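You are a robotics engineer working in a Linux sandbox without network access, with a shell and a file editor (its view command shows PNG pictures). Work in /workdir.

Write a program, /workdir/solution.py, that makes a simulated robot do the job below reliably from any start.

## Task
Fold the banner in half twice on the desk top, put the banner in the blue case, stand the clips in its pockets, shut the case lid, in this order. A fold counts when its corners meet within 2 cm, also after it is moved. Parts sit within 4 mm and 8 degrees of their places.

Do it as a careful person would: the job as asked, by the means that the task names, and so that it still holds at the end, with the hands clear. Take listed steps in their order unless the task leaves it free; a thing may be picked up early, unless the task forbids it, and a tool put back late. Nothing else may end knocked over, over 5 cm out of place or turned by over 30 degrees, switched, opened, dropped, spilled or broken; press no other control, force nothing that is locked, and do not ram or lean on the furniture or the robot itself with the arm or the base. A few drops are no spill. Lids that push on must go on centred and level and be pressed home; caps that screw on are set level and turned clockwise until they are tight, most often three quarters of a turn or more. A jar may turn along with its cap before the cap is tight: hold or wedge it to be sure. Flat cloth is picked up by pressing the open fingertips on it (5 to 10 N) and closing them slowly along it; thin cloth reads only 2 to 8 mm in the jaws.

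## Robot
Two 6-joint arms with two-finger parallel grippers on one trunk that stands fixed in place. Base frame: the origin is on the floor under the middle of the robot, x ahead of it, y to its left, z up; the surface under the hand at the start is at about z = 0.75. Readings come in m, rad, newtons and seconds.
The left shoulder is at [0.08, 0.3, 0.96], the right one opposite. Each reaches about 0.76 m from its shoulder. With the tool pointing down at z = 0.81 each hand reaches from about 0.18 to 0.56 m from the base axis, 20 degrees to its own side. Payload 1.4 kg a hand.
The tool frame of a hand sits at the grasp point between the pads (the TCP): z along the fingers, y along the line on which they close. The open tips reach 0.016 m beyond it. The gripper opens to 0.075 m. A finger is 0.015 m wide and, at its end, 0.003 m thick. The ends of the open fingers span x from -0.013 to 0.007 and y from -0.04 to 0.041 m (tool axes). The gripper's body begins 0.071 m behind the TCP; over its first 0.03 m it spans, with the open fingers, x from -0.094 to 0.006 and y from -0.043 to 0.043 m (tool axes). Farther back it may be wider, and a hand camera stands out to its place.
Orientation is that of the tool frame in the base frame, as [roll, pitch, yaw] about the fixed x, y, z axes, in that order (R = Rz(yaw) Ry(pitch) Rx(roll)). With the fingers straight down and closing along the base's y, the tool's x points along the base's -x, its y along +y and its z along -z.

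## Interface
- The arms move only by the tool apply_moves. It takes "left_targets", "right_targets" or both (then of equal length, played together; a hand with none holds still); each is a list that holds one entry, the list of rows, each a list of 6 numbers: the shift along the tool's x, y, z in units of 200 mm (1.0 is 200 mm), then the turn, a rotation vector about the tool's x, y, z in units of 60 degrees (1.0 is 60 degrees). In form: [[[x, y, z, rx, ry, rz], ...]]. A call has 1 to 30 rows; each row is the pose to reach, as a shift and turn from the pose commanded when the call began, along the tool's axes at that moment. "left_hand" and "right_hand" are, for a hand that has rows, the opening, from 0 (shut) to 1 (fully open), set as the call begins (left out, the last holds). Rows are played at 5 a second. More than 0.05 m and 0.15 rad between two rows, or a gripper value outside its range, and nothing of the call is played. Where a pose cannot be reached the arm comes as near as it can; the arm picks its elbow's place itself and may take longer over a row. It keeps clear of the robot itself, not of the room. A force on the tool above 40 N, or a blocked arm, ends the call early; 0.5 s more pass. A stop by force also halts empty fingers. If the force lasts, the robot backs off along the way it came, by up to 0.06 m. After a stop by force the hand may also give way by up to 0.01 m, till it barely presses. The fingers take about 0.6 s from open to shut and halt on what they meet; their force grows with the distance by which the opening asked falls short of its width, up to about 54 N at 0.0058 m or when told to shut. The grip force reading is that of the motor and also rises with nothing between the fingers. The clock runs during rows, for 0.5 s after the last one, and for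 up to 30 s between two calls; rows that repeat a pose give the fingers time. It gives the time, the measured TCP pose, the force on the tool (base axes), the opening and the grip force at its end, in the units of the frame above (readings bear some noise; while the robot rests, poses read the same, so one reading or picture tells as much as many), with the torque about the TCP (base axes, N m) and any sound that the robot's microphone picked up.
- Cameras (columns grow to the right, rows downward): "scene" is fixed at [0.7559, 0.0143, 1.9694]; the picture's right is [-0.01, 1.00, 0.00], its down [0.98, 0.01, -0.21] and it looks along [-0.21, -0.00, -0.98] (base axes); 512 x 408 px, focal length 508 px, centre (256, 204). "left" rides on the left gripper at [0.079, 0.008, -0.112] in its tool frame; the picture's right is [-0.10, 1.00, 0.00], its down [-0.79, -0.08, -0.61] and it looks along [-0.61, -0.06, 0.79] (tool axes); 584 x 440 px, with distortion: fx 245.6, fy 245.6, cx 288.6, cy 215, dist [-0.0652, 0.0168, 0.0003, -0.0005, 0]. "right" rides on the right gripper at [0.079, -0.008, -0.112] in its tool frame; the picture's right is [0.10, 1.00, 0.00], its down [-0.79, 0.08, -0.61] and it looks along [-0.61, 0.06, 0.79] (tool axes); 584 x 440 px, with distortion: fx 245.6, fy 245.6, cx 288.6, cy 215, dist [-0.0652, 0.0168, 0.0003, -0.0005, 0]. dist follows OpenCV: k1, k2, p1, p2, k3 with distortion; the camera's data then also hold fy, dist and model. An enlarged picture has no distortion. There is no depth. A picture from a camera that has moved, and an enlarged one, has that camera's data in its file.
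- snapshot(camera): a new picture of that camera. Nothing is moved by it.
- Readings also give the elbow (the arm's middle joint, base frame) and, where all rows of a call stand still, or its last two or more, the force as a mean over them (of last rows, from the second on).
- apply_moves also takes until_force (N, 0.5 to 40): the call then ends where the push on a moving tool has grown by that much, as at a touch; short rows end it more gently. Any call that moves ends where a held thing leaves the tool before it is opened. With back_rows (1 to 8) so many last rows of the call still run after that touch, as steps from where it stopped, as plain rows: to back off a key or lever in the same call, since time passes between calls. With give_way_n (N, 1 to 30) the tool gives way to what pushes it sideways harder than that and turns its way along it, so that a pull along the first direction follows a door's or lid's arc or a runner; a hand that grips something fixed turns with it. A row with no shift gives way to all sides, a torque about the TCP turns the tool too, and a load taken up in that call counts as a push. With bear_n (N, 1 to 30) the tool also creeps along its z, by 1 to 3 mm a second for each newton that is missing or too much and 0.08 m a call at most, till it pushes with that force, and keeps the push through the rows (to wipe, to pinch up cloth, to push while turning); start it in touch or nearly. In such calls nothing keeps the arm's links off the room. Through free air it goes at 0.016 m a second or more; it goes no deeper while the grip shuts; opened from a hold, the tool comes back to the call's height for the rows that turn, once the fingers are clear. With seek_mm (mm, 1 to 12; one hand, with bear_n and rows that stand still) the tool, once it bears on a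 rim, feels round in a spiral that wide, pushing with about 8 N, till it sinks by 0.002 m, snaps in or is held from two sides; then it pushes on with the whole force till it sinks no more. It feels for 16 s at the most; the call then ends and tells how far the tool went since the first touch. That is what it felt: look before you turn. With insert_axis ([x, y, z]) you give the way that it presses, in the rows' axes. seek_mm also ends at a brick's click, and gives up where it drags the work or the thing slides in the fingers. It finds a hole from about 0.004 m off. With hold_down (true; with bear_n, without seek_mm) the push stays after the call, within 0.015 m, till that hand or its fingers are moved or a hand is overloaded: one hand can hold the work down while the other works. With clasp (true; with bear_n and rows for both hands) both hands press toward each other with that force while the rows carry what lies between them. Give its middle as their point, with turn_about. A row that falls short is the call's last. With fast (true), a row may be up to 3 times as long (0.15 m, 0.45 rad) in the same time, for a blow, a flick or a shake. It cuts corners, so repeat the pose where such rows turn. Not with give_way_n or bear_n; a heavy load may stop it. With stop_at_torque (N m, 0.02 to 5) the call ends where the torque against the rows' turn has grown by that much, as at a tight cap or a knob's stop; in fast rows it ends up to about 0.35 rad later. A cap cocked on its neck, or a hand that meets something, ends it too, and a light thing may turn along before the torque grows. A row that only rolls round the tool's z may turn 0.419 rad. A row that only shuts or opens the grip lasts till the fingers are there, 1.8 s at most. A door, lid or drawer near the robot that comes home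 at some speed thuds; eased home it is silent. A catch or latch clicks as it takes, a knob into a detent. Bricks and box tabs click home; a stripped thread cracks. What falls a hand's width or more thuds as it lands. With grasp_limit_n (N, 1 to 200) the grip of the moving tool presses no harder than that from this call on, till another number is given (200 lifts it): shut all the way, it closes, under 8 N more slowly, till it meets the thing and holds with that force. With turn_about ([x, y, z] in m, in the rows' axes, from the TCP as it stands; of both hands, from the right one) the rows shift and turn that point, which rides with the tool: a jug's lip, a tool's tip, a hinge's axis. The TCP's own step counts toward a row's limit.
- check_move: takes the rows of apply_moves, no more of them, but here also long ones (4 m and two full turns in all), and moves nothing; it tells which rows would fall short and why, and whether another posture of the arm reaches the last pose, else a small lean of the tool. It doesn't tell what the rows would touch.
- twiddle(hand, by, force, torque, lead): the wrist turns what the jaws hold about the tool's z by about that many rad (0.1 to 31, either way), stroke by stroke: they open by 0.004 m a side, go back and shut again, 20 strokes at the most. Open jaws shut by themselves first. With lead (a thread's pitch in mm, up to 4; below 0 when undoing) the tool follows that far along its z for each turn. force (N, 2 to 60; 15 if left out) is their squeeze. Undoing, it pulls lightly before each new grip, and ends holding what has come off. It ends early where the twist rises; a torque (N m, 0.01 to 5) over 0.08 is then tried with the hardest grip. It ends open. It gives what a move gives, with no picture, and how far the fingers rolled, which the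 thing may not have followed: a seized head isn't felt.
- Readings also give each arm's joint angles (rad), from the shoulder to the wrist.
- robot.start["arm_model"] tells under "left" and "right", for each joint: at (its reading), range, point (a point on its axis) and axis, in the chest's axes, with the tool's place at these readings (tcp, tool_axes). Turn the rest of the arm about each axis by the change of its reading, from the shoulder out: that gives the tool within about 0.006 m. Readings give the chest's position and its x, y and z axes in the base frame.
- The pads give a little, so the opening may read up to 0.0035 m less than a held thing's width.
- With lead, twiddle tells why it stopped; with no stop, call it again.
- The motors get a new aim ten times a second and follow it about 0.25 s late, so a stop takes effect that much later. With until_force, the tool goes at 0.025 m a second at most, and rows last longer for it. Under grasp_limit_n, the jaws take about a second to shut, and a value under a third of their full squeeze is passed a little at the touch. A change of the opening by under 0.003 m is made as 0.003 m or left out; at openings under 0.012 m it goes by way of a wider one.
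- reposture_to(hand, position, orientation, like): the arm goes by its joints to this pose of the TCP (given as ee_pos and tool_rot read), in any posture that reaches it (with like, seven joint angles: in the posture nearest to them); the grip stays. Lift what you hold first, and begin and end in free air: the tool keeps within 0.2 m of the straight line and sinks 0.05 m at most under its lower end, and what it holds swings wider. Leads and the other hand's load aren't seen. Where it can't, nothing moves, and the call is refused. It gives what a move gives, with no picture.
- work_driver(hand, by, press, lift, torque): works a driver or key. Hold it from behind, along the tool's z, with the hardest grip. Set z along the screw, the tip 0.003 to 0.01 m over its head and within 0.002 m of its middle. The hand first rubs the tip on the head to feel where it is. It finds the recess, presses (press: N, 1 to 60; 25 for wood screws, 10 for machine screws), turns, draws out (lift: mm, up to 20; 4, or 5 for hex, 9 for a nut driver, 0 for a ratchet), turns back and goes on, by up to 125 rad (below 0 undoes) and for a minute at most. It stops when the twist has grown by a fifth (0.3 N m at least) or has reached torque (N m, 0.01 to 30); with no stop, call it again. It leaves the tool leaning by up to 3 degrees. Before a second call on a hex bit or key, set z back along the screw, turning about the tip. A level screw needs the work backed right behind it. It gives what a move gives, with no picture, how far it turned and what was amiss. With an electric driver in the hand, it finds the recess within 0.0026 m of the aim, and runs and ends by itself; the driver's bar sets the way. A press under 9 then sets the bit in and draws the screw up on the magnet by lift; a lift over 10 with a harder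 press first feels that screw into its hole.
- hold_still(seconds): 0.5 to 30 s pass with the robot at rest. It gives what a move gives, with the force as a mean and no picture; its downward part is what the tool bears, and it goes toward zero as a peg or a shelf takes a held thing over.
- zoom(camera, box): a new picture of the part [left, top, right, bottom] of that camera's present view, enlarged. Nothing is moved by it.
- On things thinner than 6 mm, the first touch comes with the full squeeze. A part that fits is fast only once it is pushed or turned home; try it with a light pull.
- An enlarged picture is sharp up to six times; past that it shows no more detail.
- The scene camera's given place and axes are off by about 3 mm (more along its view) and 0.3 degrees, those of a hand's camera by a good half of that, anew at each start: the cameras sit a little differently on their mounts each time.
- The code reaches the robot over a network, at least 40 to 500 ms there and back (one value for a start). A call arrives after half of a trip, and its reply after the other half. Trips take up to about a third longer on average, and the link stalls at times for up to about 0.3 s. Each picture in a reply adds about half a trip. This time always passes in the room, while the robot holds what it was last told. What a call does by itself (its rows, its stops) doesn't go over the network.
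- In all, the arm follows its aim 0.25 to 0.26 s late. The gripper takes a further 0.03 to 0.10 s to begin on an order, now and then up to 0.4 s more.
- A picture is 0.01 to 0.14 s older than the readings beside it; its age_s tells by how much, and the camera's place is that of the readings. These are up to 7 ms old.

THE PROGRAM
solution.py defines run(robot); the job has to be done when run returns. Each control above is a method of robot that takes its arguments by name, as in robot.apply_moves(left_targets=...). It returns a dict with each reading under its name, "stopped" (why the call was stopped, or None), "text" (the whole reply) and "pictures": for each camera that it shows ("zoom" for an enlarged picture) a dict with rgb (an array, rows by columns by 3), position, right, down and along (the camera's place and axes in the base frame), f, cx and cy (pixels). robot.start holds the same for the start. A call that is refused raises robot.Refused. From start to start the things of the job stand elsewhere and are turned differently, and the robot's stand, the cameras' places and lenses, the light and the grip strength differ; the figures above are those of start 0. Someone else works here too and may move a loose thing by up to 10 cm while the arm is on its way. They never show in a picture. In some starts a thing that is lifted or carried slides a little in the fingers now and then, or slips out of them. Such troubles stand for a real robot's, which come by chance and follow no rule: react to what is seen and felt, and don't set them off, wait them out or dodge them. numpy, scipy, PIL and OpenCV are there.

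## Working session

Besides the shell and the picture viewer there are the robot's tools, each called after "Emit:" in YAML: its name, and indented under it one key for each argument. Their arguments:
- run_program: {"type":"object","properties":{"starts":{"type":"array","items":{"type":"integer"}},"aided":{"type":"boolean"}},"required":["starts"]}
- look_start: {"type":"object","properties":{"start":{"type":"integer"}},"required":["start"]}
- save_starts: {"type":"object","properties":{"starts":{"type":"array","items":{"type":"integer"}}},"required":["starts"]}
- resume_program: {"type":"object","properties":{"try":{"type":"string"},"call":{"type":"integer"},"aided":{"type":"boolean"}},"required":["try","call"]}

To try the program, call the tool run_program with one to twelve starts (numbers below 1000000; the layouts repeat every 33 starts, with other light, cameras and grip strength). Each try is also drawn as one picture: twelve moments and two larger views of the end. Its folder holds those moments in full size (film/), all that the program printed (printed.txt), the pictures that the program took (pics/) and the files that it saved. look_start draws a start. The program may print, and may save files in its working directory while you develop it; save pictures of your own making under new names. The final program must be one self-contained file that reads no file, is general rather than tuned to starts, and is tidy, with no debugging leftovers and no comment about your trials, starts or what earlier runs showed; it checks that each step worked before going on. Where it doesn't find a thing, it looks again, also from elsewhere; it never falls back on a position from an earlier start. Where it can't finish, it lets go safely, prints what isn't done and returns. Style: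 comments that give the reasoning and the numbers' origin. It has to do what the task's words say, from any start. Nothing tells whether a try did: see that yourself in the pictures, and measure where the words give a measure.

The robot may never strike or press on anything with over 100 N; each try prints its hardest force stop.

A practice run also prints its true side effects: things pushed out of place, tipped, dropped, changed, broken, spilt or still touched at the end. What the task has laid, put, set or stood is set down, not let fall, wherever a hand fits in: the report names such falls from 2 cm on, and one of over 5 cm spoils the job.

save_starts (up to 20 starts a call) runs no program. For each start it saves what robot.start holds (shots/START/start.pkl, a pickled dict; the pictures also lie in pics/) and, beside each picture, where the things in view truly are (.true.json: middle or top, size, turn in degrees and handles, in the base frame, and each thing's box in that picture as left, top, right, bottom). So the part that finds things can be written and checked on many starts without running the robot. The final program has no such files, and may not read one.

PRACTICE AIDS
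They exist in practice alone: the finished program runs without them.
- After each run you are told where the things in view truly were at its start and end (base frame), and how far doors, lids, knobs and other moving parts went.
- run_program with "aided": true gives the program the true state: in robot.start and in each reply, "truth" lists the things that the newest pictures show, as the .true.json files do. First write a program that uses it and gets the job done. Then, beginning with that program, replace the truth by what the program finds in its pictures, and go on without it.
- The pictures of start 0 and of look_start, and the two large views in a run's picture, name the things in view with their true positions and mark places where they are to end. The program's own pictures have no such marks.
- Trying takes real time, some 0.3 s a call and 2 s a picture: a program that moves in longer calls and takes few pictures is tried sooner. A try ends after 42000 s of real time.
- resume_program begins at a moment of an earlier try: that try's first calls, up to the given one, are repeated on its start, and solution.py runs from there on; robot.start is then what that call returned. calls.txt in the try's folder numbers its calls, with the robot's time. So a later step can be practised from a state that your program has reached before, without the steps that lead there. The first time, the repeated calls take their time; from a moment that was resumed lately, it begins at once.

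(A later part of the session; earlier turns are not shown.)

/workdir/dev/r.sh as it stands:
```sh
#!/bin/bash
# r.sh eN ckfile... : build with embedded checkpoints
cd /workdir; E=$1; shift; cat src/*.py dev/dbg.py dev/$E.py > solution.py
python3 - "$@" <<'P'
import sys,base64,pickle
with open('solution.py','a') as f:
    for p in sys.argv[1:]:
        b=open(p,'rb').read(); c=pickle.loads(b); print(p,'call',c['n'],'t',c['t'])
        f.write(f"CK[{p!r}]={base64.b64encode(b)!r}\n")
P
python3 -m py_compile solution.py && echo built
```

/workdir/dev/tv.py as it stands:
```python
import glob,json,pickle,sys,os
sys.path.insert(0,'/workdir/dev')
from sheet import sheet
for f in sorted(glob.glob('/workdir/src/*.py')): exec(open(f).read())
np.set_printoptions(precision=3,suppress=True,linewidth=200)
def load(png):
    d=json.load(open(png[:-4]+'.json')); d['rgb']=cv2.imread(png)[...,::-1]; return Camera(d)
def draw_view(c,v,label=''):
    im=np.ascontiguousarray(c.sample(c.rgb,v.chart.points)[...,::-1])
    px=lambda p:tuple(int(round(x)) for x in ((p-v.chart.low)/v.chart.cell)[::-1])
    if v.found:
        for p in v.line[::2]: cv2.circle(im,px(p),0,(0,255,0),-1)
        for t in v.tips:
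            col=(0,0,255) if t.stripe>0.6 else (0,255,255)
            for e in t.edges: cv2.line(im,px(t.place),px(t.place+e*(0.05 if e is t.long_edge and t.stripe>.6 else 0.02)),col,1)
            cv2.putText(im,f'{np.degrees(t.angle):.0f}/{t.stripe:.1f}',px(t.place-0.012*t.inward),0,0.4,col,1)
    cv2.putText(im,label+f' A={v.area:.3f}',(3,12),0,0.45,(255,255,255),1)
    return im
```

```bash
cd /workdir && for d in runs/031_start*; do grep -A14 "checkpoint fold1" $d/log.txt | grep -E "pinch|still|FOLD2|plan|layers|beat" | cut -c1-190 | sed "s/^/$(basename $d | cut -c10-) /"; done | head -90; sed -n '/def fold_again/,$p' src_v6/60_fold.py
```

```text
0 [309.1|1981] plan left [383,143] 0 0 [375,147] -1.3 0.3
0 [325.2|2095] pinch l [383,143] ang 180 yaw 0 tilt 0.0 askew 90  press 0,3,-1 shut 5,1,-1 up -3,1,26 gap 0.002
0 [344.0|2247] FOLD2 true 49 [[-7,-44,16],[-5,-52,1],[8,-89,1],[-14,-46,1]]
0 [357.6|2360] pinch r [432,-55] ang 180 yaw 7 tilt 0.0 askew 0  press 3,1,8 shut -2,-4,5 up 32,1,18 gap 0.002
1 [320.8|2458] pinch l [456,374] ang 79 yaw -42 tilt 0.0 askew 0  press -0,1,2 shut 4,3,2 up 20,-2,23 gap 0.0
1 [329.9|2547] pinch l [456,374] ang 79 yaw -42 tilt 0.0 askew 0  press -0,-1,2 shut -1,3,2 up 28,-3,24 gap 0.0
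1 [347.8|2660] pinch l [321,-25] ang 89 yaw -47 tilt 0.0 askew 0  press -3,1,3 shut 16,-1,4 up 16,2,22 gap 0.0018
1 [367.4|2843] pinch r [412,-137] ang 88 yaw 3 tilt 0.0 askew 23  press 1,1,3 shut 16,-4,3 up 26,-1,25 gap 0.0018
1 [580.7|4748] plan left [373,167] 0 0 [368,146] -1.3 0.3
1 [592.6|4860] pinch l [373,167] ang 180 yaw 0 tilt 0.0 askew 90  press 1,-2,2 shut -5,-0,1 up 0,1,24 gap 0.0019
1 [610.5|5015] FOLD2 true 193 [[34,-107,0],[122,-33,1],[17,71,1],[2,-121,4]]
1 [622.5|5083] pinch l [458,234] ang 99 yaw 13 tilt 0.0 askew 0  press -1,-0,1 shut 11,2,1 up 20,-0,24 gap 0.0016
1 [643.7|5243] pinch r [384,-160] ang 70 yaw 35 tilt 0.0 askew 45  press 0,0,2 shut 6,-2,2 up 23,-0,24 gap 0.0018
11 [527.7|4616] pinch l [353,382] ang 180 yaw 92 tilt 0.0 askew 90  press -2,-1,-4 shut -3,-3,-4 up 2,2,26 gap 0.002
11 [527.7|4618] pinch r [343,-28] ang 180 yaw 102 tilt 0.0 askew 90  press 0,1,4 shut 6,-0,4 up 1,0,23 gap 0.002
11 [672.1|5770] pinch l [290,382] ang 180 yaw -57 tilt 0.0 askew 90  press -2,2,-3 shut -1,4,-3 up 0,-3,25 gap 0.0027
11 [672.1|5772] pinch r [349,3] ang 180 yaw 99 tilt 0.0 askew 90  press 0,-2,4 shut -5,-1,4 up 0,0,19 gap 0.002
13 [435.2|3254] pinch l [330,537] ang 180 yaw 91 tilt 0.0 askew 90  press -1,-1,5 shut -4,-3,5 up -0,-4,23 gap 0.002
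13 [435.2|3258] pinch r [356,120] ang 180 yaw 95 tilt 0.3 askew 90  press 1,5,7 shut 7,9,7 up -0,2,17 gap 0.002
13 [485.8|3599] pinch l [322,538] ang 180 yaw 91 tilt 0.0 askew 90  press 1,0,5 shut 5,2,5 up 1,1,24 gap 0.002
13 [485.8|3603] pinch r [349,127] ang 180 yaw 96 tilt 0.3 askew 90  press 1,4,7 shut 6,10,7 up -2,2,21 gap 0.002
13 [533.1|4011] pinch l [326,532] ang 180 yaw 93 tilt 0.0 askew 90  press 0,-0,5 shut -2,3,5 up 1,4,22 gap 0.002
13 [533.1|4015] pinch r [356,117] ang 180 yaw 96 tilt 0.3 askew 90  press 2,5,7 shut 7,10,7 up 0,3,16 gap 0.002
16 [312.4|2400] plan right [384,-42] 1 0 [369,6] -1.3 0.3
16 [325.2|2486] pinch r [384,-42] ang 180 yaw 1 tilt 0.0 askew 90  press 0,-1,-3 shut -1,0,-3 up 1,-1,19 gap 0.0021
16 [341.4|2663] FOLD2 true 71 [[3,-59,1],[16,-38,1],[4,-35,1],[69,-62,10]]
16 [353.1|2728] pinch r [399,-201] ang 180 yaw -4 tilt 0.0 askew 0  press -1,1,-1 shut 9,-5,-3 up 33,1,25 gap 0.0018
2 [427.1|3219] plan left [363,183] -4 0 [334,161] -1.05 0.3
2 [442.0|3324] pinch l [363,183] ang 180 yaw -4 tilt 0.0 askew 90  press 1,-1,5 shut -2,-0,4 up 2,2,25 gap 0.0019
2 [464.3|3473] FOLD2 true 243 [[46,55,1],[35,-80,1],[-9,-124,1],[20,118,8]]
2 [482.4|3569] pinch l [367,-50] ang 93 yaw -9 tilt 0.0 askew 0  press -0,0,7 shut 13,-0,8 up 17,2,22 gap 0.0019
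2 [508.6|3864] pinch r [339,149] ang 97 yaw -53 tilt -0.2 askew 11  press 2,-0,8 shut 41,8,9 up 27,-1,25 gap 0.0
22 [284.1|1895] plan left [434,213] -2 0 [423,206] -1.57 0.6
22 [297.0|1993] pinch l [434,213] ang 180 yaw -2 tilt 0.0 askew 90  press 0,1,-2 shut 5,-0,-2 up -1,-1,23 gap 0.002
22 [313.7|2132] FOLD2 true 157 [[-6,-78,20],[30,74,1],[17,7,2],[22,-65,4]]
22 [327.8|2230] pinch l [520,231] ang 56 yaw -55 tilt 0.0 askew 0  press -1,-1,-2 shut 11,0,-0 up 21,-2,21 gap 0.0033
22 [350.1|2470] pinch r [478,54] ang 133 yaw 6 tilt 0.5 askew 0  press 2,0,8 shut 26,-18,9 up 22,0,17 gap 0.002
22 [600.7|4682] plan left [430,211] 0 0 [423,206] -1.57 0.6
22 [613.1|4787] pinch l [430,211] ang 180 yaw 0 tilt 0.0 askew 90  press 0,-0,-2 shut -4,1,-2 up -1,1,22 gap 0.0125
22 [630.2|4942] FOLD2 true 149 [[-5,-48,2],[-7,63,29],[60,26,2],[28,-80,7]]
22 [643.8|5005] pinch l [345,12] ang 85 yaw -52 tilt 0.0 askew 0  press -1,-0,0 shut 19,-1,1 up 18,0,20 gap 0.002
22 [667.3|5195] pinch r [367,159] ang 57 yaw 15 tilt 0.5 askew 45  press 3,1,10 shut 14,-7,10 up 26,-4,32 gap 0.0017
24 [450.7|3629] pinch l [433,91] ang 79 yaw 44 tilt 0.0 askew 0  press 1,-0,1 shut 11,-0,2 up 19,1,25 gap 0.0022
24 [474.3|3924] pinch r [375,170] ang 131 yaw 20 tilt 0.5 askew 11  press 1,-0,9 shut 34,-21,11 up 22,-2,17 gap 0.0019
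24 [505.7|4254] pinch l [320,176] ang 133 yaw -3 tilt 0.0 askew 0  press -0,-3,1 shut 14,-5,2 up 29,3,24 gap 0.0026
4 [405.2|3351] pinch l [406,226] ang 98 yaw 36 tilt 0.0 askew 0  press -3,-0,-8 shut 15,4,-10 up 22,-1,26 gap 0.0
4 [415.1|3417] pinch l [406,226] ang 98 yaw 36 tilt 0.0 askew 0  press -1,-1,-8 shut 28,2,-10 up 28,1,23 gap 0.0016
4 [437.8|3612] pinch r [517,-81] ang 59 yaw 32 tilt 0.1 askew 0  press 2,1,2 shut 11,-6,3 up 23,2,17 gap 0.0019
4 [601.1|5162] plan left [442,-13] -3 0.15 [428,138] -1.57 1.0
4 [614.9|5235] pinch l [442,-13] ang 180 yaw -3 tilt 0.1 askew 90  press -0,-2,-9 shut 1,-4,-9 up 2,1,16 gap 0.0019
4 [631.5|5357] FOLD2 true 126 [[46,21,1],[26,-85,1],[38,-105,1],[62,-14,9]]
4 [644.6|5435] pinch l [366,-62] ang 94 yaw -46 tilt 0.0 askew 0  press -1,0,-8 shut 17,-1,-8 up 17,-1,23 gap 0.0019
4 [666.0|5648] pinch r [400,109] ang 95 yaw 10 tilt 0.3 askew 0  press 1,0,7 shut 33,-16,8 up 26,-1,24 gap 0.0022
5 [570.9|5023] plan left [438,19] 0 0.15 [466,167] -1.57 0.9
5 [587.2|5124] pinch l [438,19] ang 180 yaw 0 tilt 0.1 askew 90  press 1,-0,4 shut -2,3,4 up -3,-3,19 gap 0.0017
5 [607.5|5269] FOLD2 true 156 [[-9,65,1],[24,-88,1],[3,-72,1],[23,46,1]]
5 [624.7|5379] pinch l [570,190] ang 71 yaw -59 tilt 0.3 askew 0  press 2,1,3 shut 7,8,5 up 20,-0,19 gap 0.0027
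5 [650.0|5605] pinch r [430,-31] ang 126 yaw -28 tilt 0.0 askew 0  press -0,2,2 shut 33,-5,3 up 27,0,25 gap 0.0024
6 [433.3|3555] plan left [386,167] -2 0 [374,174] -1.3 0.3
6 [448.0|3675] pinch l [386,167] ang 180 yaw -2 tilt 0.0 askew 90  press 1,1,-1 shut 3,-1,-2 up -1,-1,26 gap 0.0024
6 [466.2|3892] FOLD2 true 44 [[24,-74,1],[3,-51,1],[20,-57,1],[45,-64,1]]
6 [479.9|4005] pinch r [409,-18] ang 180 yaw -1 tilt 0.0 askew 0  press 2,2,9 shut 9,-4,8 up 37,1,23 gap 0.0024
7 [312.2|2128] plan left [382,139] 0 0 [374,150] -1.3 0.3
7 [326.8|2213] pinch l [382,139] ang 180 yaw -0 tilt 0.0 askew 90  press -1,-1,-1 shut -6,-0,-1 up -0,2,26 gap 0.0017
7 [345.1|2397] FOLD2 true 172 [[-1,-78,1],[9,94,1],[89,30,0],[1,-77,1]]
7 [360.2|2498] pinch l [443,209] ang 85 yaw -16 tilt 0.0 askew 0  press -1,-2,-1 shut 7,0,-1 up 19,-1,25 gap 0.0023
7 [383.5|2742] pinch r [441,-94] ang 66 yaw -3 tilt 0.0 askew 0  press 1,-1,2 shut 25,-3,3 up 22,-1,22 gap 0.002
7 [665.1|5352] pinch l [467,345] ang 93 yaw -45 tilt 0.0 askew 0  press -2,0,-1 shut 0,3,-0 up 19,-1,23 gap 0.0017
7 [688.7|5532] pinch r [405,-57] ang 105 yaw -4 tilt 0.0 askew 0  press 2,1,3 shut 25,-4,4 up 24,1,22 gap 0.0109
    def fold_again(self, strip):
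        """One end of the strip onto the other; it is narrow enough to hang straight from one hand.

        Returns the packet if the corners meet, else None.
        """
        arms, plan = self.arms, self.plan_second_fold(strip)
        if plan is None:
            return None
        pinch, lane, path = plan
        hand = pinch.hand
        if self.pinch([pinch], flat=True):
            lifted = fingertips_at(hand, at(pinch.anchor, LONG / 2 + 0.03), arms.aim[hand][1])
            if not (arms.go(hand, lifted, raised(path[0], 0.02), speed=0.12, wait=8) or dbg_single(self, hand, lane) or arms.go(hand, *path, speed=0.1)):
                self.release({hand: lane.ahead}, 0.04)
        self.let_go()
        packet = self.measure(lane.slant)
        return packet if dbg_fold(self, 2, packet) else None
```

```bash
cd /workdir && ls runs/*/D.pkl | head -3; cat dev/kfit.py | head -40; head -c 1200 runs/034_start7/calls.txt; grep -n "" runs/034_start7/calls.txt | sed -n '218,232p' | cut -c1-400
```

```text
runs/008_start3/D.pkl
runs/008_start9/D.pkl
runs/011_start13/D.pkl
exec(open('dev/tv.py').read())
rows=[]
for s in (3,9):
    D=pickle.load(open(f'runs/008_start{s}/D.pkl','rb'))
    for d in D:
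        if d['tag'] in('bigh','push','small','low','uph'):
            for h in HANDS:
                if d['tag'] in('push','low','uph') and h=='left': continue
                S=d['s']; q=joints_for(h,np.array(S[h+'_ee_pos']),Rotation.from_euler('xyz',S[h+'_tool_rot']).as_matrix())[0]; qc=joints_for(h,*d['aim'][h])[0]
                J=jacobian(h,q); tau=J.T@np.r_[S[h+'_force'],S[h+'_ft_torque']]
                rows.append((s,h,d['tag'],qc-q,tau))
                if d['tag'] in('push','low') : print(s,d['tag'],np.degrees(qc-q).round(1),tau.round(2),S[h+'_force'],np.round(S[h+'_ee_pos'],4),S['stopped'] and 'stop')
for s in (3,9):
  for h in HANDS:
    E=np.array([r[3] for r in rows if r[0]==s and r[1]==h]);T=np.array([r[4] for r in rows if r[0]==s and r[1]==h])
    print(s,h,[ (np.polyfit(E[:,j],T[:,j],1).round(1).tolist(),np.corrcoef(E[:,j],T[:,j])[0,1].round(2)) for j in range(6)])
1 2.0 s apply_moves
2 2.2 s snapshot
3 2.9 s zoom
4 3.3 s zoom
5 5.5 s apply_moves
6 5.7 s snapshot
7 8.3 s apply_moves
8 8.5 s snapshot
9 11.7 s apply_moves
10 11.9 s snapshot
11 14.5 s apply_moves
12 17.4 s apply_moves
13 17.7 s snapshot
14 19.7 s apply_moves
15 19.9 s snapshot
16 21.9 s apply_moves
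17 22.1 s snapshot
18 25.3 s apply_moves
19 25.5 s zoom
20 26.0 s zoom
21 28.5 s apply_moves
22 28.8 s snapshot
23 30.3 s apply_moves
24 31.6 s apply_moves
25 33.4 s apply_moves
26 35.9 s apply_moves
27 37.3 s apply_moves
28 39.5 s apply_moves
29 40.6 s apply_moves
30 42.5 s apply_moves
31 42.8 s zoom
32 43.3 s zoom
33 46.9 s apply_moves
34 47.2 s snapshot
35 48.7 s apply_moves
36 50.0 s apply_moves
37 51.8 s apply_moves
38 56.2 s apply_moves
39 57.7 s apply_moves
40 59.3 s apply_moves
41 60.7 s apply_moves
42 62.6 s apply_moves
43 62.9 s zoom
44 63.4 s zoom
45 66.3 s apply_moves
46 66.5 s snapshot
47 68.0 s apply_moves
48 69.4 s apply_moves
49 71.1 s apply_moves
50 74.3 s apply_moves
51 75.7 s apply_moves
52 77.2 s apply_moves
53 78.4 s apply_moves
54 80.6 s apply_moves
55 80.8 s zoom
56 81.3 s zoom
57 81.7 s zoom
58 82.2 s zoom
59 82.5 s zoom
60 86.4 s apply_moves
61 87.8 s apply_mo218:218 341.7 s apply_moves
219:219 343.4 s apply_moves
220:220 345.4 s apply_moves
221:221 346.3 s apply_moves
222:222 347.3 s apply_moves
223:223 348.4 s apply_moves
224:224 349.6 s apply_moves
225:225 349.9 s snapshot
226:226 352.3 s apply_moves
227:227 354.3 s apply_moves
228:228 355.9 s apply_moves
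229:229 356.1 s snapshot
230:230 356.4 s zoom
231:231 361.2 s apply_moves
232:232 363.5 s apply_moves
```

```bash
cd /workdir; ls; wc -l src/*.py; ls runs | tail -8; cat dev/v.sh; cat dev/e25.tpl
```

```text
__pycache__
dev
old
pics
runs
shots
solution.py
src
src_v1
src_v2
src_v3
src_v4
src_v5
src_v6
src_v7
start0
v
   393 src/10_motion.py
   109 src/20_pictures.py
   132 src/25_fitting.py
    72 src/27_models.py
   162 src/30_bannerview.py
    62 src/35_clipview.py
   170 src/40_eyes.py
    91 src/45_calibration.py
    98 src/48_crew.py
   301 src/50_cloth.py
   255 src/55_spread.py
   120 src/60_fold.py
    46 src/65_stow.py
   266 src/70_clips.py
   106 src/80_lid.py
  2383 total
031_start5
031_start6
031_start7
032_start7
033_start7
034_start7
035_start7
036_start7
#!/bin/bash
# v.sh template "python statements" ck
cd /workdir; python3 - "$1" "$2" <<'P'
import sys
open('dev/evar.py','w').write(open(f'dev/{sys.argv[1]}.tpl').read().replace('VARIANT',sys.argv[2]+f'; log({sys.argv[2]!r})'))
P
dev/r.sh evar ${3-runs/031_start7/ck_flat.pkl}
def main(robot):
    global ON_SIDE,LEAN,SPAN_MORE
    CAP[0]=720
    a,e=begin(robot)
    if CK:
        a.adrift|=set(HANDS)
        for h in HANDS: a.regain(h)
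    clips,cloth=ClipHands(a,e),Stower(a,e)
    cloth.enough=3; cloth.keel_depth=0.02; cloth.hover=1
    VARIANT
    flat=cloth.measure() if CK else cloth.spread(12,clips.clear_lane)
    strip=cloth.fold_once(flat)
    packet=strip and cloth.fold_again(strip)
    if packet: log('STOW RESULT',cloth.stow(packet))
    cloth.let_go()
```

```bash
cd /workdir; cat src/10_motion.py
```

```text
import re
from copy import copy
from functools import lru_cache
from itertools import chain, islice, product

import numpy as np
import cv2
from scipy import ndimage
from scipy.optimize import least_squares
from scipy.spatial.transform import Rotation

# ---------------------------------------------------------------------------------------------
# Geometry of the arms
# ---------------------------------------------------------------------------------------------

HANDS = ("left", "right")
SIDE = {"left": 1.0, "right": -1.0}
OTHER = {"left": "right", "right": "left"}
DESK_Z = 0.75
TIP = 0.016  # the fingertips reach this far beyond the TCP
FULL_GAP = 0.075
ROW_TIME, LONGEST_ROW = 0.2, 0.125
UP = np.array([0.0, 0.0, 1.0])
POINTING_DOWN = np.diag([-1.0, 1.0, -1.0])

# Link sizes and joint ranges, read off robot.start["arm_model"].
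ARM_ROOT = {hand: np.array([0.06, 0.3 * SIDE[hand]]) for hand in HANDS}
SHOULDER_OUT, SHOULDER_Z = 0.02, 0.96
UPPER_ARM, FOREARM, WRIST_LINK, ELBOW_ZERO = 0.264, 0.2523, 0.074, 0.240
WRIST_TO_TCP = np.array([0.0437, 0.0, 0.1664])
JOINT_LOW = np.array([-2.58, -1.536, 0.30, -1.536, -1.536, -2.059])
JOINT_HIGH = np.array([2.58, 2.059, 3.054, 1.536, 1.536, 2.059])
# Where there is a choice the elbow is kept bent: stretched, its friction can read as a force of 40 N on the tool.
ELBOW_BENT = 0.58
MOST_TWIST = 1.92  # of the hand's yaw from the arm's own direction: the last joint's range, less a margin
# Friction stops each joint short of its command; this is four fifths of that angle, so as not to overshoot.
JOINT_DRAG = np.radians([0.25, 1.0, 0.8, 0.6, 0.35, 0.6])
# Spheres (x, y, z, radius in the tool's axes) round wrist, gripper, fingers and camera, sized from pictures.
HAND_SPHERES = np.array([[-0.044, 0, -0.166, 0.045], [-0.044, 0, -0.115, 0.052], [-0.04, 0.035, -0.07, 0.035],
                         [-0.04, -0.035, -0.07, 0.035], [-0.02, 0.035, -0.03, 0.022], [-0.02, -0.035, -0.03, 0.022],
                         [-0.003, 0.025, 0.004, 0.012], [-0.003, -0.025, 0.004, 0.012], [0.035, 0, -0.125, 0.022],
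                         [0.079, 0, -0.112, 0.025]])
# The robot refuses poses that it reckons too near to itself; these margins cover how its reckoning differs from the spheres.
ARM_ROOM, TRUNK_ROOM = 0.02, 0.015
# Reasons for a stop that a sticking joint can also set off.
FALSE_ALARMS = ("arm was blocked", "fell short")


class Trouble(Exception):
    """A step failed in a way that the program cannot mend."""


def unit(v):
    return np.asarray(v, float) / (np.linalg.norm(v) + 1e-12)


def norm(v):
    return float(np.linalg.norm(v))


def wrap(angle, period=2 * np.pi):
    return (angle + period / 2) % period - period / 2


def bearing(v):
    return float(np.arctan2(v[1], v[0]))


def heading(angle):
    return np.array([np.cos(angle), np.sin(angle)])


def across(v):
    """The plane vector v turned a quarter turn to the left."""
    return np.array([-v[1], v[0]])


def at(xy, height):
    """The point this high above the desk."""
    return np.array([xy[0], xy[1], DESK_Z + height])


def turn(rotvec):
    return cv2.Rodrigues(np.asarray(rotvec, float))[0]


def yawed(yaw):
    return turn(UP * yaw)


def turn_between(a, b):
    """Rotation vector, in base axes, that takes orientation a to b."""
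    return Rotation.from_matrix(b @ a.T).as_rotvec()


def tool(yaw, tilt=0.0, toward=None):
    """Fingers down, closing across the direction yaw, then swung out by tilt toward a bearing."""
    toward = yaw if toward is None else toward
    axis = np.array([np.sin(toward), -np.cos(toward), 0.0])
    return turn(axis * tilt) @ turn(UP * yaw) @ POINTING_DOWN


def outward(hand, point):
    """The bearing of a point as seen from the arm's first joint."""
    return bearing(np.asarray(point)[:2] - ARM_ROOT[hand])


def joints_for(hand, position, axes):
    """Inverse kinematics: the six joint angles, and by how far (m) the pose is beyond the stretched arm."""
    wrist = position - axes @ WRIST_TO_TCP
    swing = outward(hand, wrist)
    local = turn(-UP * swing) @ axes
    sideways = np.arcsin(np.clip(local[1, 2], -1, 1))
    pitch = np.arctan2(local[0, 2], local[2, 2]) % (2 * np.pi)
    roll = bearing(((turn([0, pitch, 0]) @ turn([-sideways, 0, 0])).T @ local)[:, 0])
    out = norm(wrist[:2] - ARM_ROOT[hand]) - SHOULDER_OUT - WRIST_LINK * np.sin(pitch)
    up = wrist[2] - SHOULDER_Z - WRIST_LINK * np.cos(pitch)
    span = np.hypot(out, up)
    bend = np.arccos(np.clip((span**2 - UPPER_ARM**2 - FOREARM**2) / (2 * UPPER_ARM * FOREARM), -1, 1))
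    shoulder = np.arctan2(out, up) - np.arctan2(FOREARM * np.sin(bend), UPPER_ARM + FOREARM * np.cos(bend))
    elbow = bend + ELBOW_ZERO
    joints = np.array([swing, shoulder, elbow, wrap(pitch - shoulder - elbow), sideways, roll])
    return joints, max(0.0, span - UPPER_ARM - FOREARM)


def pose_for(hand, joints):
    """Forward kinematics."""
    swing, shoulder, elbow, wrist, sideways, roll = joints
    slopes = np.array([shoulder, shoulder + elbow - ELBOW_ZERO, shoulder + elbow + wrist])
    links = np.array([UPPER_ARM, FOREARM, WRIST_LINK])
    centre = np.append(ARM_ROOT[hand] + heading(swing) * (SHOULDER_OUT + links @ np.sin(slopes)),
                       SHOULDER_Z + links @ np.cos(slopes))
    axes = turn(UP * swing) @ turn([0, slopes[2], 0]) @ turn([-sideways, 0, 0]) @ turn(UP * roll)
    return centre + axes @ WRIST_TO_TCP, axes


def jacobian(hand, joints):
    """Shift and turn of the tool (rows) for each joint (columns)."""
    position, axes = pose_for(hand, joints)
    nudged = [pose_for(hand, joints + 1e-5 * step) for step in np.eye(6)]
    return np.array([np.append(p - position, turn_between(axes, r)) for p, r in nudged]).T / 1e-5


def joint_room(hand, position, axes, elbow=ELBOW_BENT):
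    """How far (rad) the joint nearest to a limit stays from it at this pose; below 0 if out of reach."""
    joints, beyond = joints_for(hand, position, axes)
    return float(min(*(joints - JOINT_LOW), *(JOINT_HIGH - joints), joints[2] - elbow)) - 10 * beyond


def blend(a, b, share):
    return a[0] + (b[0] - a[0]) * share, turn(turn_between(a[1], b[1]) * share) @ a[1]


def stride(a, b):
    """The distance between two poses; as in a row's limits, 3 rad count as a metre."""
    return max(norm(b[0] - a[0]), norm(turn_between(a[1], b[1])) / 3)


def within_reach(hand, pose, elbow=0.0):
    """The pose, with the fingers swung outward as far as it takes to keep the joints off their limits."""
    point, axes = pose
    pivot = np.append(-across(heading(outward(hand, point))), 0)
    best, most = pose, -np.inf
    for tilt in np.arange(0, 1.2, 0.03):
        leaning = turn(pivot * tilt) @ axes
        room = joint_room(hand, point, leaning, elbow)
        if room > 0.05:
            return point, leaning
        if room > most + 0.01:
            best, most = (point, leaning), room
    return best


def swung(hand, a, b, share):
    """A pose between a and b on an arc round the arm's root, on which no joint turns the long way round."""
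    polar = [np.array([outward(hand, p), norm(p[:2] - ARM_ROOT[hand]), p[2]]) for p, _ in (a, b)]
    swing, radius, z = polar[0] + share * (polar[1] - polar[0])
    joints = [joints_for(hand, *pose)[0] for pose in (a, b)]
    axes = pose_for(hand, joints[0] + share * (joints[1] - joints[0]))[1]
    return np.append(ARM_ROOT[hand] + radius * heading(swing), z), axes


def arm_spheres(hand, pose):
    """Middles and radii of spheres that hold the arm from the middle of the upper arm on."""
    point, axes = pose
    swing, shoulder, elbow, wrist = joints_for(hand, point, axes)[0][:4]

    def along(slope):
        return np.append(np.sin(slope) * heading(swing), np.cos(slope))

    joint = np.append(ARM_ROOT[hand] + SHOULDER_OUT * heading(swing), SHOULDER_Z) + UPPER_ARM * along(shoulder)
    forearm = joint + np.outer(np.linspace(0, FOREARM, 5), along(shoulder + elbow - ELBOW_ZERO))
    motor = point - axes @ WRIST_TO_TCP + 0.055 * along(shoulder + elbow + wrist - np.pi / 2)
    middles = np.vstack([forearm, motor, point + HAND_SPHERES[:, :3] @ axes.T, joint - 0.1 * along(shoulder)])
    return middles, np.concatenate([[0.065] + [0.05] * 4, [0.042], HAND_SPHERES[:, 3], [0.045]])


def between_arms(poses):
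    """How far the two arms stay from each other."""
    (left, left_radii), (right, right_radii) = (arm_spheres(hand, poses[hand]) for hand in HANDS)
    return float((np.linalg.norm(left[:, None] - right, axis=-1) - left_radii[:, None] - right_radii).min())


def off_trunk(hand, pose):
    """How far the hand stays from the beam that carries the arms, whose size is that which check_move keeps off."""
    middles, radii = arm_spheres(hand, pose)
    return float((np.linalg.norm(np.maximum(np.abs(middles) - [0.166, 0.44, 0.871], 0), axis=1) - radii).min())


def off_desk(hand, pose):
    """How far the gripper's body and the camera stay above the desk."""
    middles, radii = arm_spheres(hand, pose)
    return float((middles[:, 2] - radii)[radii >= 0.025].min() - DESK_Z)


def yaw_of(axes):
    """The yaw that tool() was given, for a tool that leans by less than a quarter turn."""
    lean = np.cross(axes[:, 2], -UP)
    return bearing(turn(unit(lean) * np.arccos(np.clip(-axes[2, 2], -1, 1))) @ -axes[:, 0])


def upright(hand, point, yaw=None, room=0.15):
    """The pose at a point with the fingers as near to vertical as the reach allows."""
    point, out = np.array(point, float), outward(hand, point)
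    yaw = out if yaw is None else out + np.clip(wrap(yaw - out), -1.8, 1.8)
    poses = [(point, tool(yaw, tilt, out)) for tilt in np.arange(0, 1.6, 0.04)]
    rooms = [min(joint_room(hand, *pose), room) for pose in poses]
    return poses[int(np.argmax(rooms))]


def fingertips(pose):
    return pose[0] + TIP * pose[1][:, 2]


def fingertips_at(hand, point, axes):
    """The pose with the fingertips at a point, its axes turned and swung outward no more than the joints require."""
    out = outward(hand, point)
    twist = wrap(yaw_of(axes) - out)
    axes = yawed(np.clip(twist, -MOST_TWIST, MOST_TWIST) - twist) @ axes
    best, most = None, -np.inf
    for tilt in np.arange(0, 1.6, 0.04):
        leaning = turn(np.append(-across(heading(out)), 0) * tilt) @ axes
        pose = point - TIP * leaning[:, 2], leaning
        room = joint_room(hand, *pose)
        if room > 0.11:
            return pose
        if room > most + 0.01:
            best, most = pose, room
    return best


def both_at(places, axes):
    """Poses for both hands' fingertips at these places, leaning apart as far as the arms need room."""
    pivot = np.append(across(unit((places["left"] - places["right"])[:2])), 0)
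    best, most = None, -np.inf
    for lean in np.arange(0, 0.71, 0.1):
        poses = {hand: fingertips_at(hand, places[hand], turn(pivot * lean * SIDE[hand]) @ axes[hand]) for hand in HANDS}
        room = between_arms(poses)
        if room > ARM_ROOM:
            return poses
        if room > most:
            best, most = poses, room
    return best


class Arms:
    """Moves the hands to true poses in the base frame, making up for the joints' zero errors and friction."""

    def __init__(self, robot):
        self.robot = robot
        self.state = robot.start
        self.zero_error = {hand: np.zeros(6) for hand in HANDS}
        self.sent, self.aim, self.lead = {}, {}, {}
        self.clicks, self.adrift = 0, set()
        for hand in HANDS:
            self.take_reading_as_aim(hand)

    def reading(self, hand):
        axes = Rotation.from_euler("xyz", self.state[hand + "_tool_rot"]).as_matrix()
        return np.array(self.state[hand + "_ee_pos"]), axes

    def joints(self, hand):
        return joints_for(hand, *self.reading(hand))[0] + self.zero_error[hand]

    def pose(self, hand):
        return pose_for(hand, self.joints(hand))

    def gap(self, hand):
        return self.state[hand + "_finger_gap"]

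    def set_zero_error(self, hand, zero_error):
        self.aim[hand] = pose_for(hand, joints_for(hand, *self.aim[hand])[0] + zero_error - self.zero_error[hand])
        self.zero_error[hand] = zero_error

    def take_reading_as_aim(self, hand):
        self.sent[hand], self.aim[hand], self.lead[hand] = self.reading(hand), self.pose(hand), np.zeros(6)

    def regain(self, hand):
        """Rows count from the commanded pose, which is only roughly known after a stop: this sets it anew, in free air."""
        if hand in self.adrift:
            point, axes = self.sent[hand]
            self.state = self.robot.reposture_to(hand=hand, position=point.tolist(), like=list(self.state[hand + "_joint angles"]),
                                                 orientation=Rotation.from_matrix(axes).as_euler("xyz").tolist())
            self.adrift.remove(hand)

    def _commands(self, hand, poses):
        """The poses to ask for: each joint's command leads by its drag in the direction in which it moves."""
        commands, before = [], joints_for(hand, *self.aim[hand])[0]
        for pose in poses:
            joints, lead = joints_for(hand, *pose)[0], self.lead[hand]
            self.lead[hand] = np.clip(lead + 3 * (joints - before), np.minimum(lead, -JOINT_DRAG), np.maximum(lead, JOINT_DRAG))
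            commands.append(pose_for(hand, np.clip(joints + self.lead[hand] - self.zero_error[hand], JOINT_LOW, JOINT_HIGH)))
            before = joints
        return commands

    def _play(self, rows, gaps=None, **options):
        """One call of apply_moves. Returns why it ended early, if it did."""
        commands = {hand: self._commands(hand, poses) for hand, poses in rows.items()}
        for hand, poses in commands.items():
            origin, axes = self.sent[hand]
            options[hand + "_targets"] = [[
                (axes.T @ (p - origin) / 0.2).tolist() + (axes.T @ turn_between(axes, r) / (np.pi / 3)).tolist()
                for p, r in poses]]
            if max(map(stride, [self.sent[hand]] + poses, poses)) > 0.049:
                options["fast"] = True
        for hand, gap in (gaps or {}).items():
            options[hand + "_hand"] = float(np.clip(gap / FULL_GAP, 0, 1))
        self.state = self.robot.apply_moves(**options)
        self.clicks += "click" in self.state["text"]
        stopped = self.state["stopped"]
        short = re.search(r"out of reach.*?row (\d+)", self.state["text"])
        if short and not stopped:
            stopped = f"fell short in row {short[1]}"
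        for hand in HANDS if stopped else ():
            # A stop also makes an idle hand's present place its command.
            self.take_reading_as_aim(hand)
            self.adrift.add(hand)
        for hand in () if stopped else rows:
            self.sent[hand], self.aim[hand] = commands[hand][-1], rows[hand][-1]
        return stopped

    def follow(self, paths, speed=0.2, gaps=None, wait=0, **options):
        """Move the hands in step through their waypoints; speed is in m/s, or a list with one for each leg."""
        legs = len(next(iter(paths.values())))
        rows = {hand: [] for hand in paths}
        for leg, pace in enumerate(np.broadcast_to(speed, legs)):
            ends = {hand: (path[leg - 1] if leg else self.aim[hand], path[leg]) for hand, path in paths.items()}
            count = max(1, int(np.ceil(max(stride(*pair) for pair in ends.values()) / (ROW_TIME * pace))))
            shares = np.arange(1, count + 1) / count
            if leg == legs - 1 and pace > 0.15:
                shares = np.insert(shares, -1, 1 - 0.25 / count)  # a gentle stop, as the wrist trails
            for hand, pair in ends.items():
                rows[hand] += [within_reach(hand, blend(*pair, share)) for share in shares]
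        return self.play(rows, gaps, wait, **options)

    def play(self, rows, gaps=None, wait=0, despite=FALSE_ALARMS, **options):
        """Any number of rows; a hand that has fewer waits for the other. A stop for a reason in despite is passed over once."""
        count = max(map(len, rows.values())) + wait
        steps = {hand: [self.aim[hand]] for hand in rows}
        for index in range(count):
            ends = {hand: (steps[hand][-1], poses[min(index, len(poses) - 1)]) for hand, poses in rows.items()}
            parts = 1 + int(max(stride(*pair) for pair in ends.values()) / LONGEST_ROW)
            for hand, pair in ends.items():
                steps[hand] += [blend(*pair, part / parts) for part in range(1, parts + 1)]
        for first in range(1, len(next(iter(steps.values()))), 30):
            stopped = self._play({hand: poses[first:first + 30] for hand, poses in steps.items()}, gaps, **options)
            row = re.search(r"in row (\d+)", stopped or "")
            if row and any(reason in stopped for reason in despite):
                rest = {hand: poses[min(first + int(row[1]), len(poses)) - 1:] for hand, poses in steps.items()}
                return self.play(rest, gaps, despite=(), **options)
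            if stopped:
                return stopped
        return None

    def go(self, hand, *waypoints, gap=None, **options):
        return self.follow({hand: list(waypoints)}, gaps=None if gap is None else {hand: gap}, **options)

    def grip(self, gaps, **options):
        return self.play({hand: [self.aim[hand]] for hand in gaps}, gaps, **options)

    def settle(self, hands, tolerance=0.001, tries=4):
        """Nudge the joints' commands till the hands, which must be free of contact, rest at their aims."""
        for _ in range(tries):
            off = [hand for hand in hands if stride(self.pose(hand), self.aim[hand]) > tolerance]
            if not off:
                return
            for hand in off:
                miss = joints_for(hand, *self.aim[hand])[0] - self.joints(hand)
                way = np.sign(miss)
                # A joint sticks till its command is a whole drag ahead; what it already has of that counts.
                lead = way * np.maximum(way * (self.lead[hand] + miss), 0.8 * JOINT_DRAG)
                self.lead[hand] = np.where(np.abs(miss) > 0.001, lead, self.lead[hand])
            self.play({hand: [self.aim[hand]] for hand in off})
```

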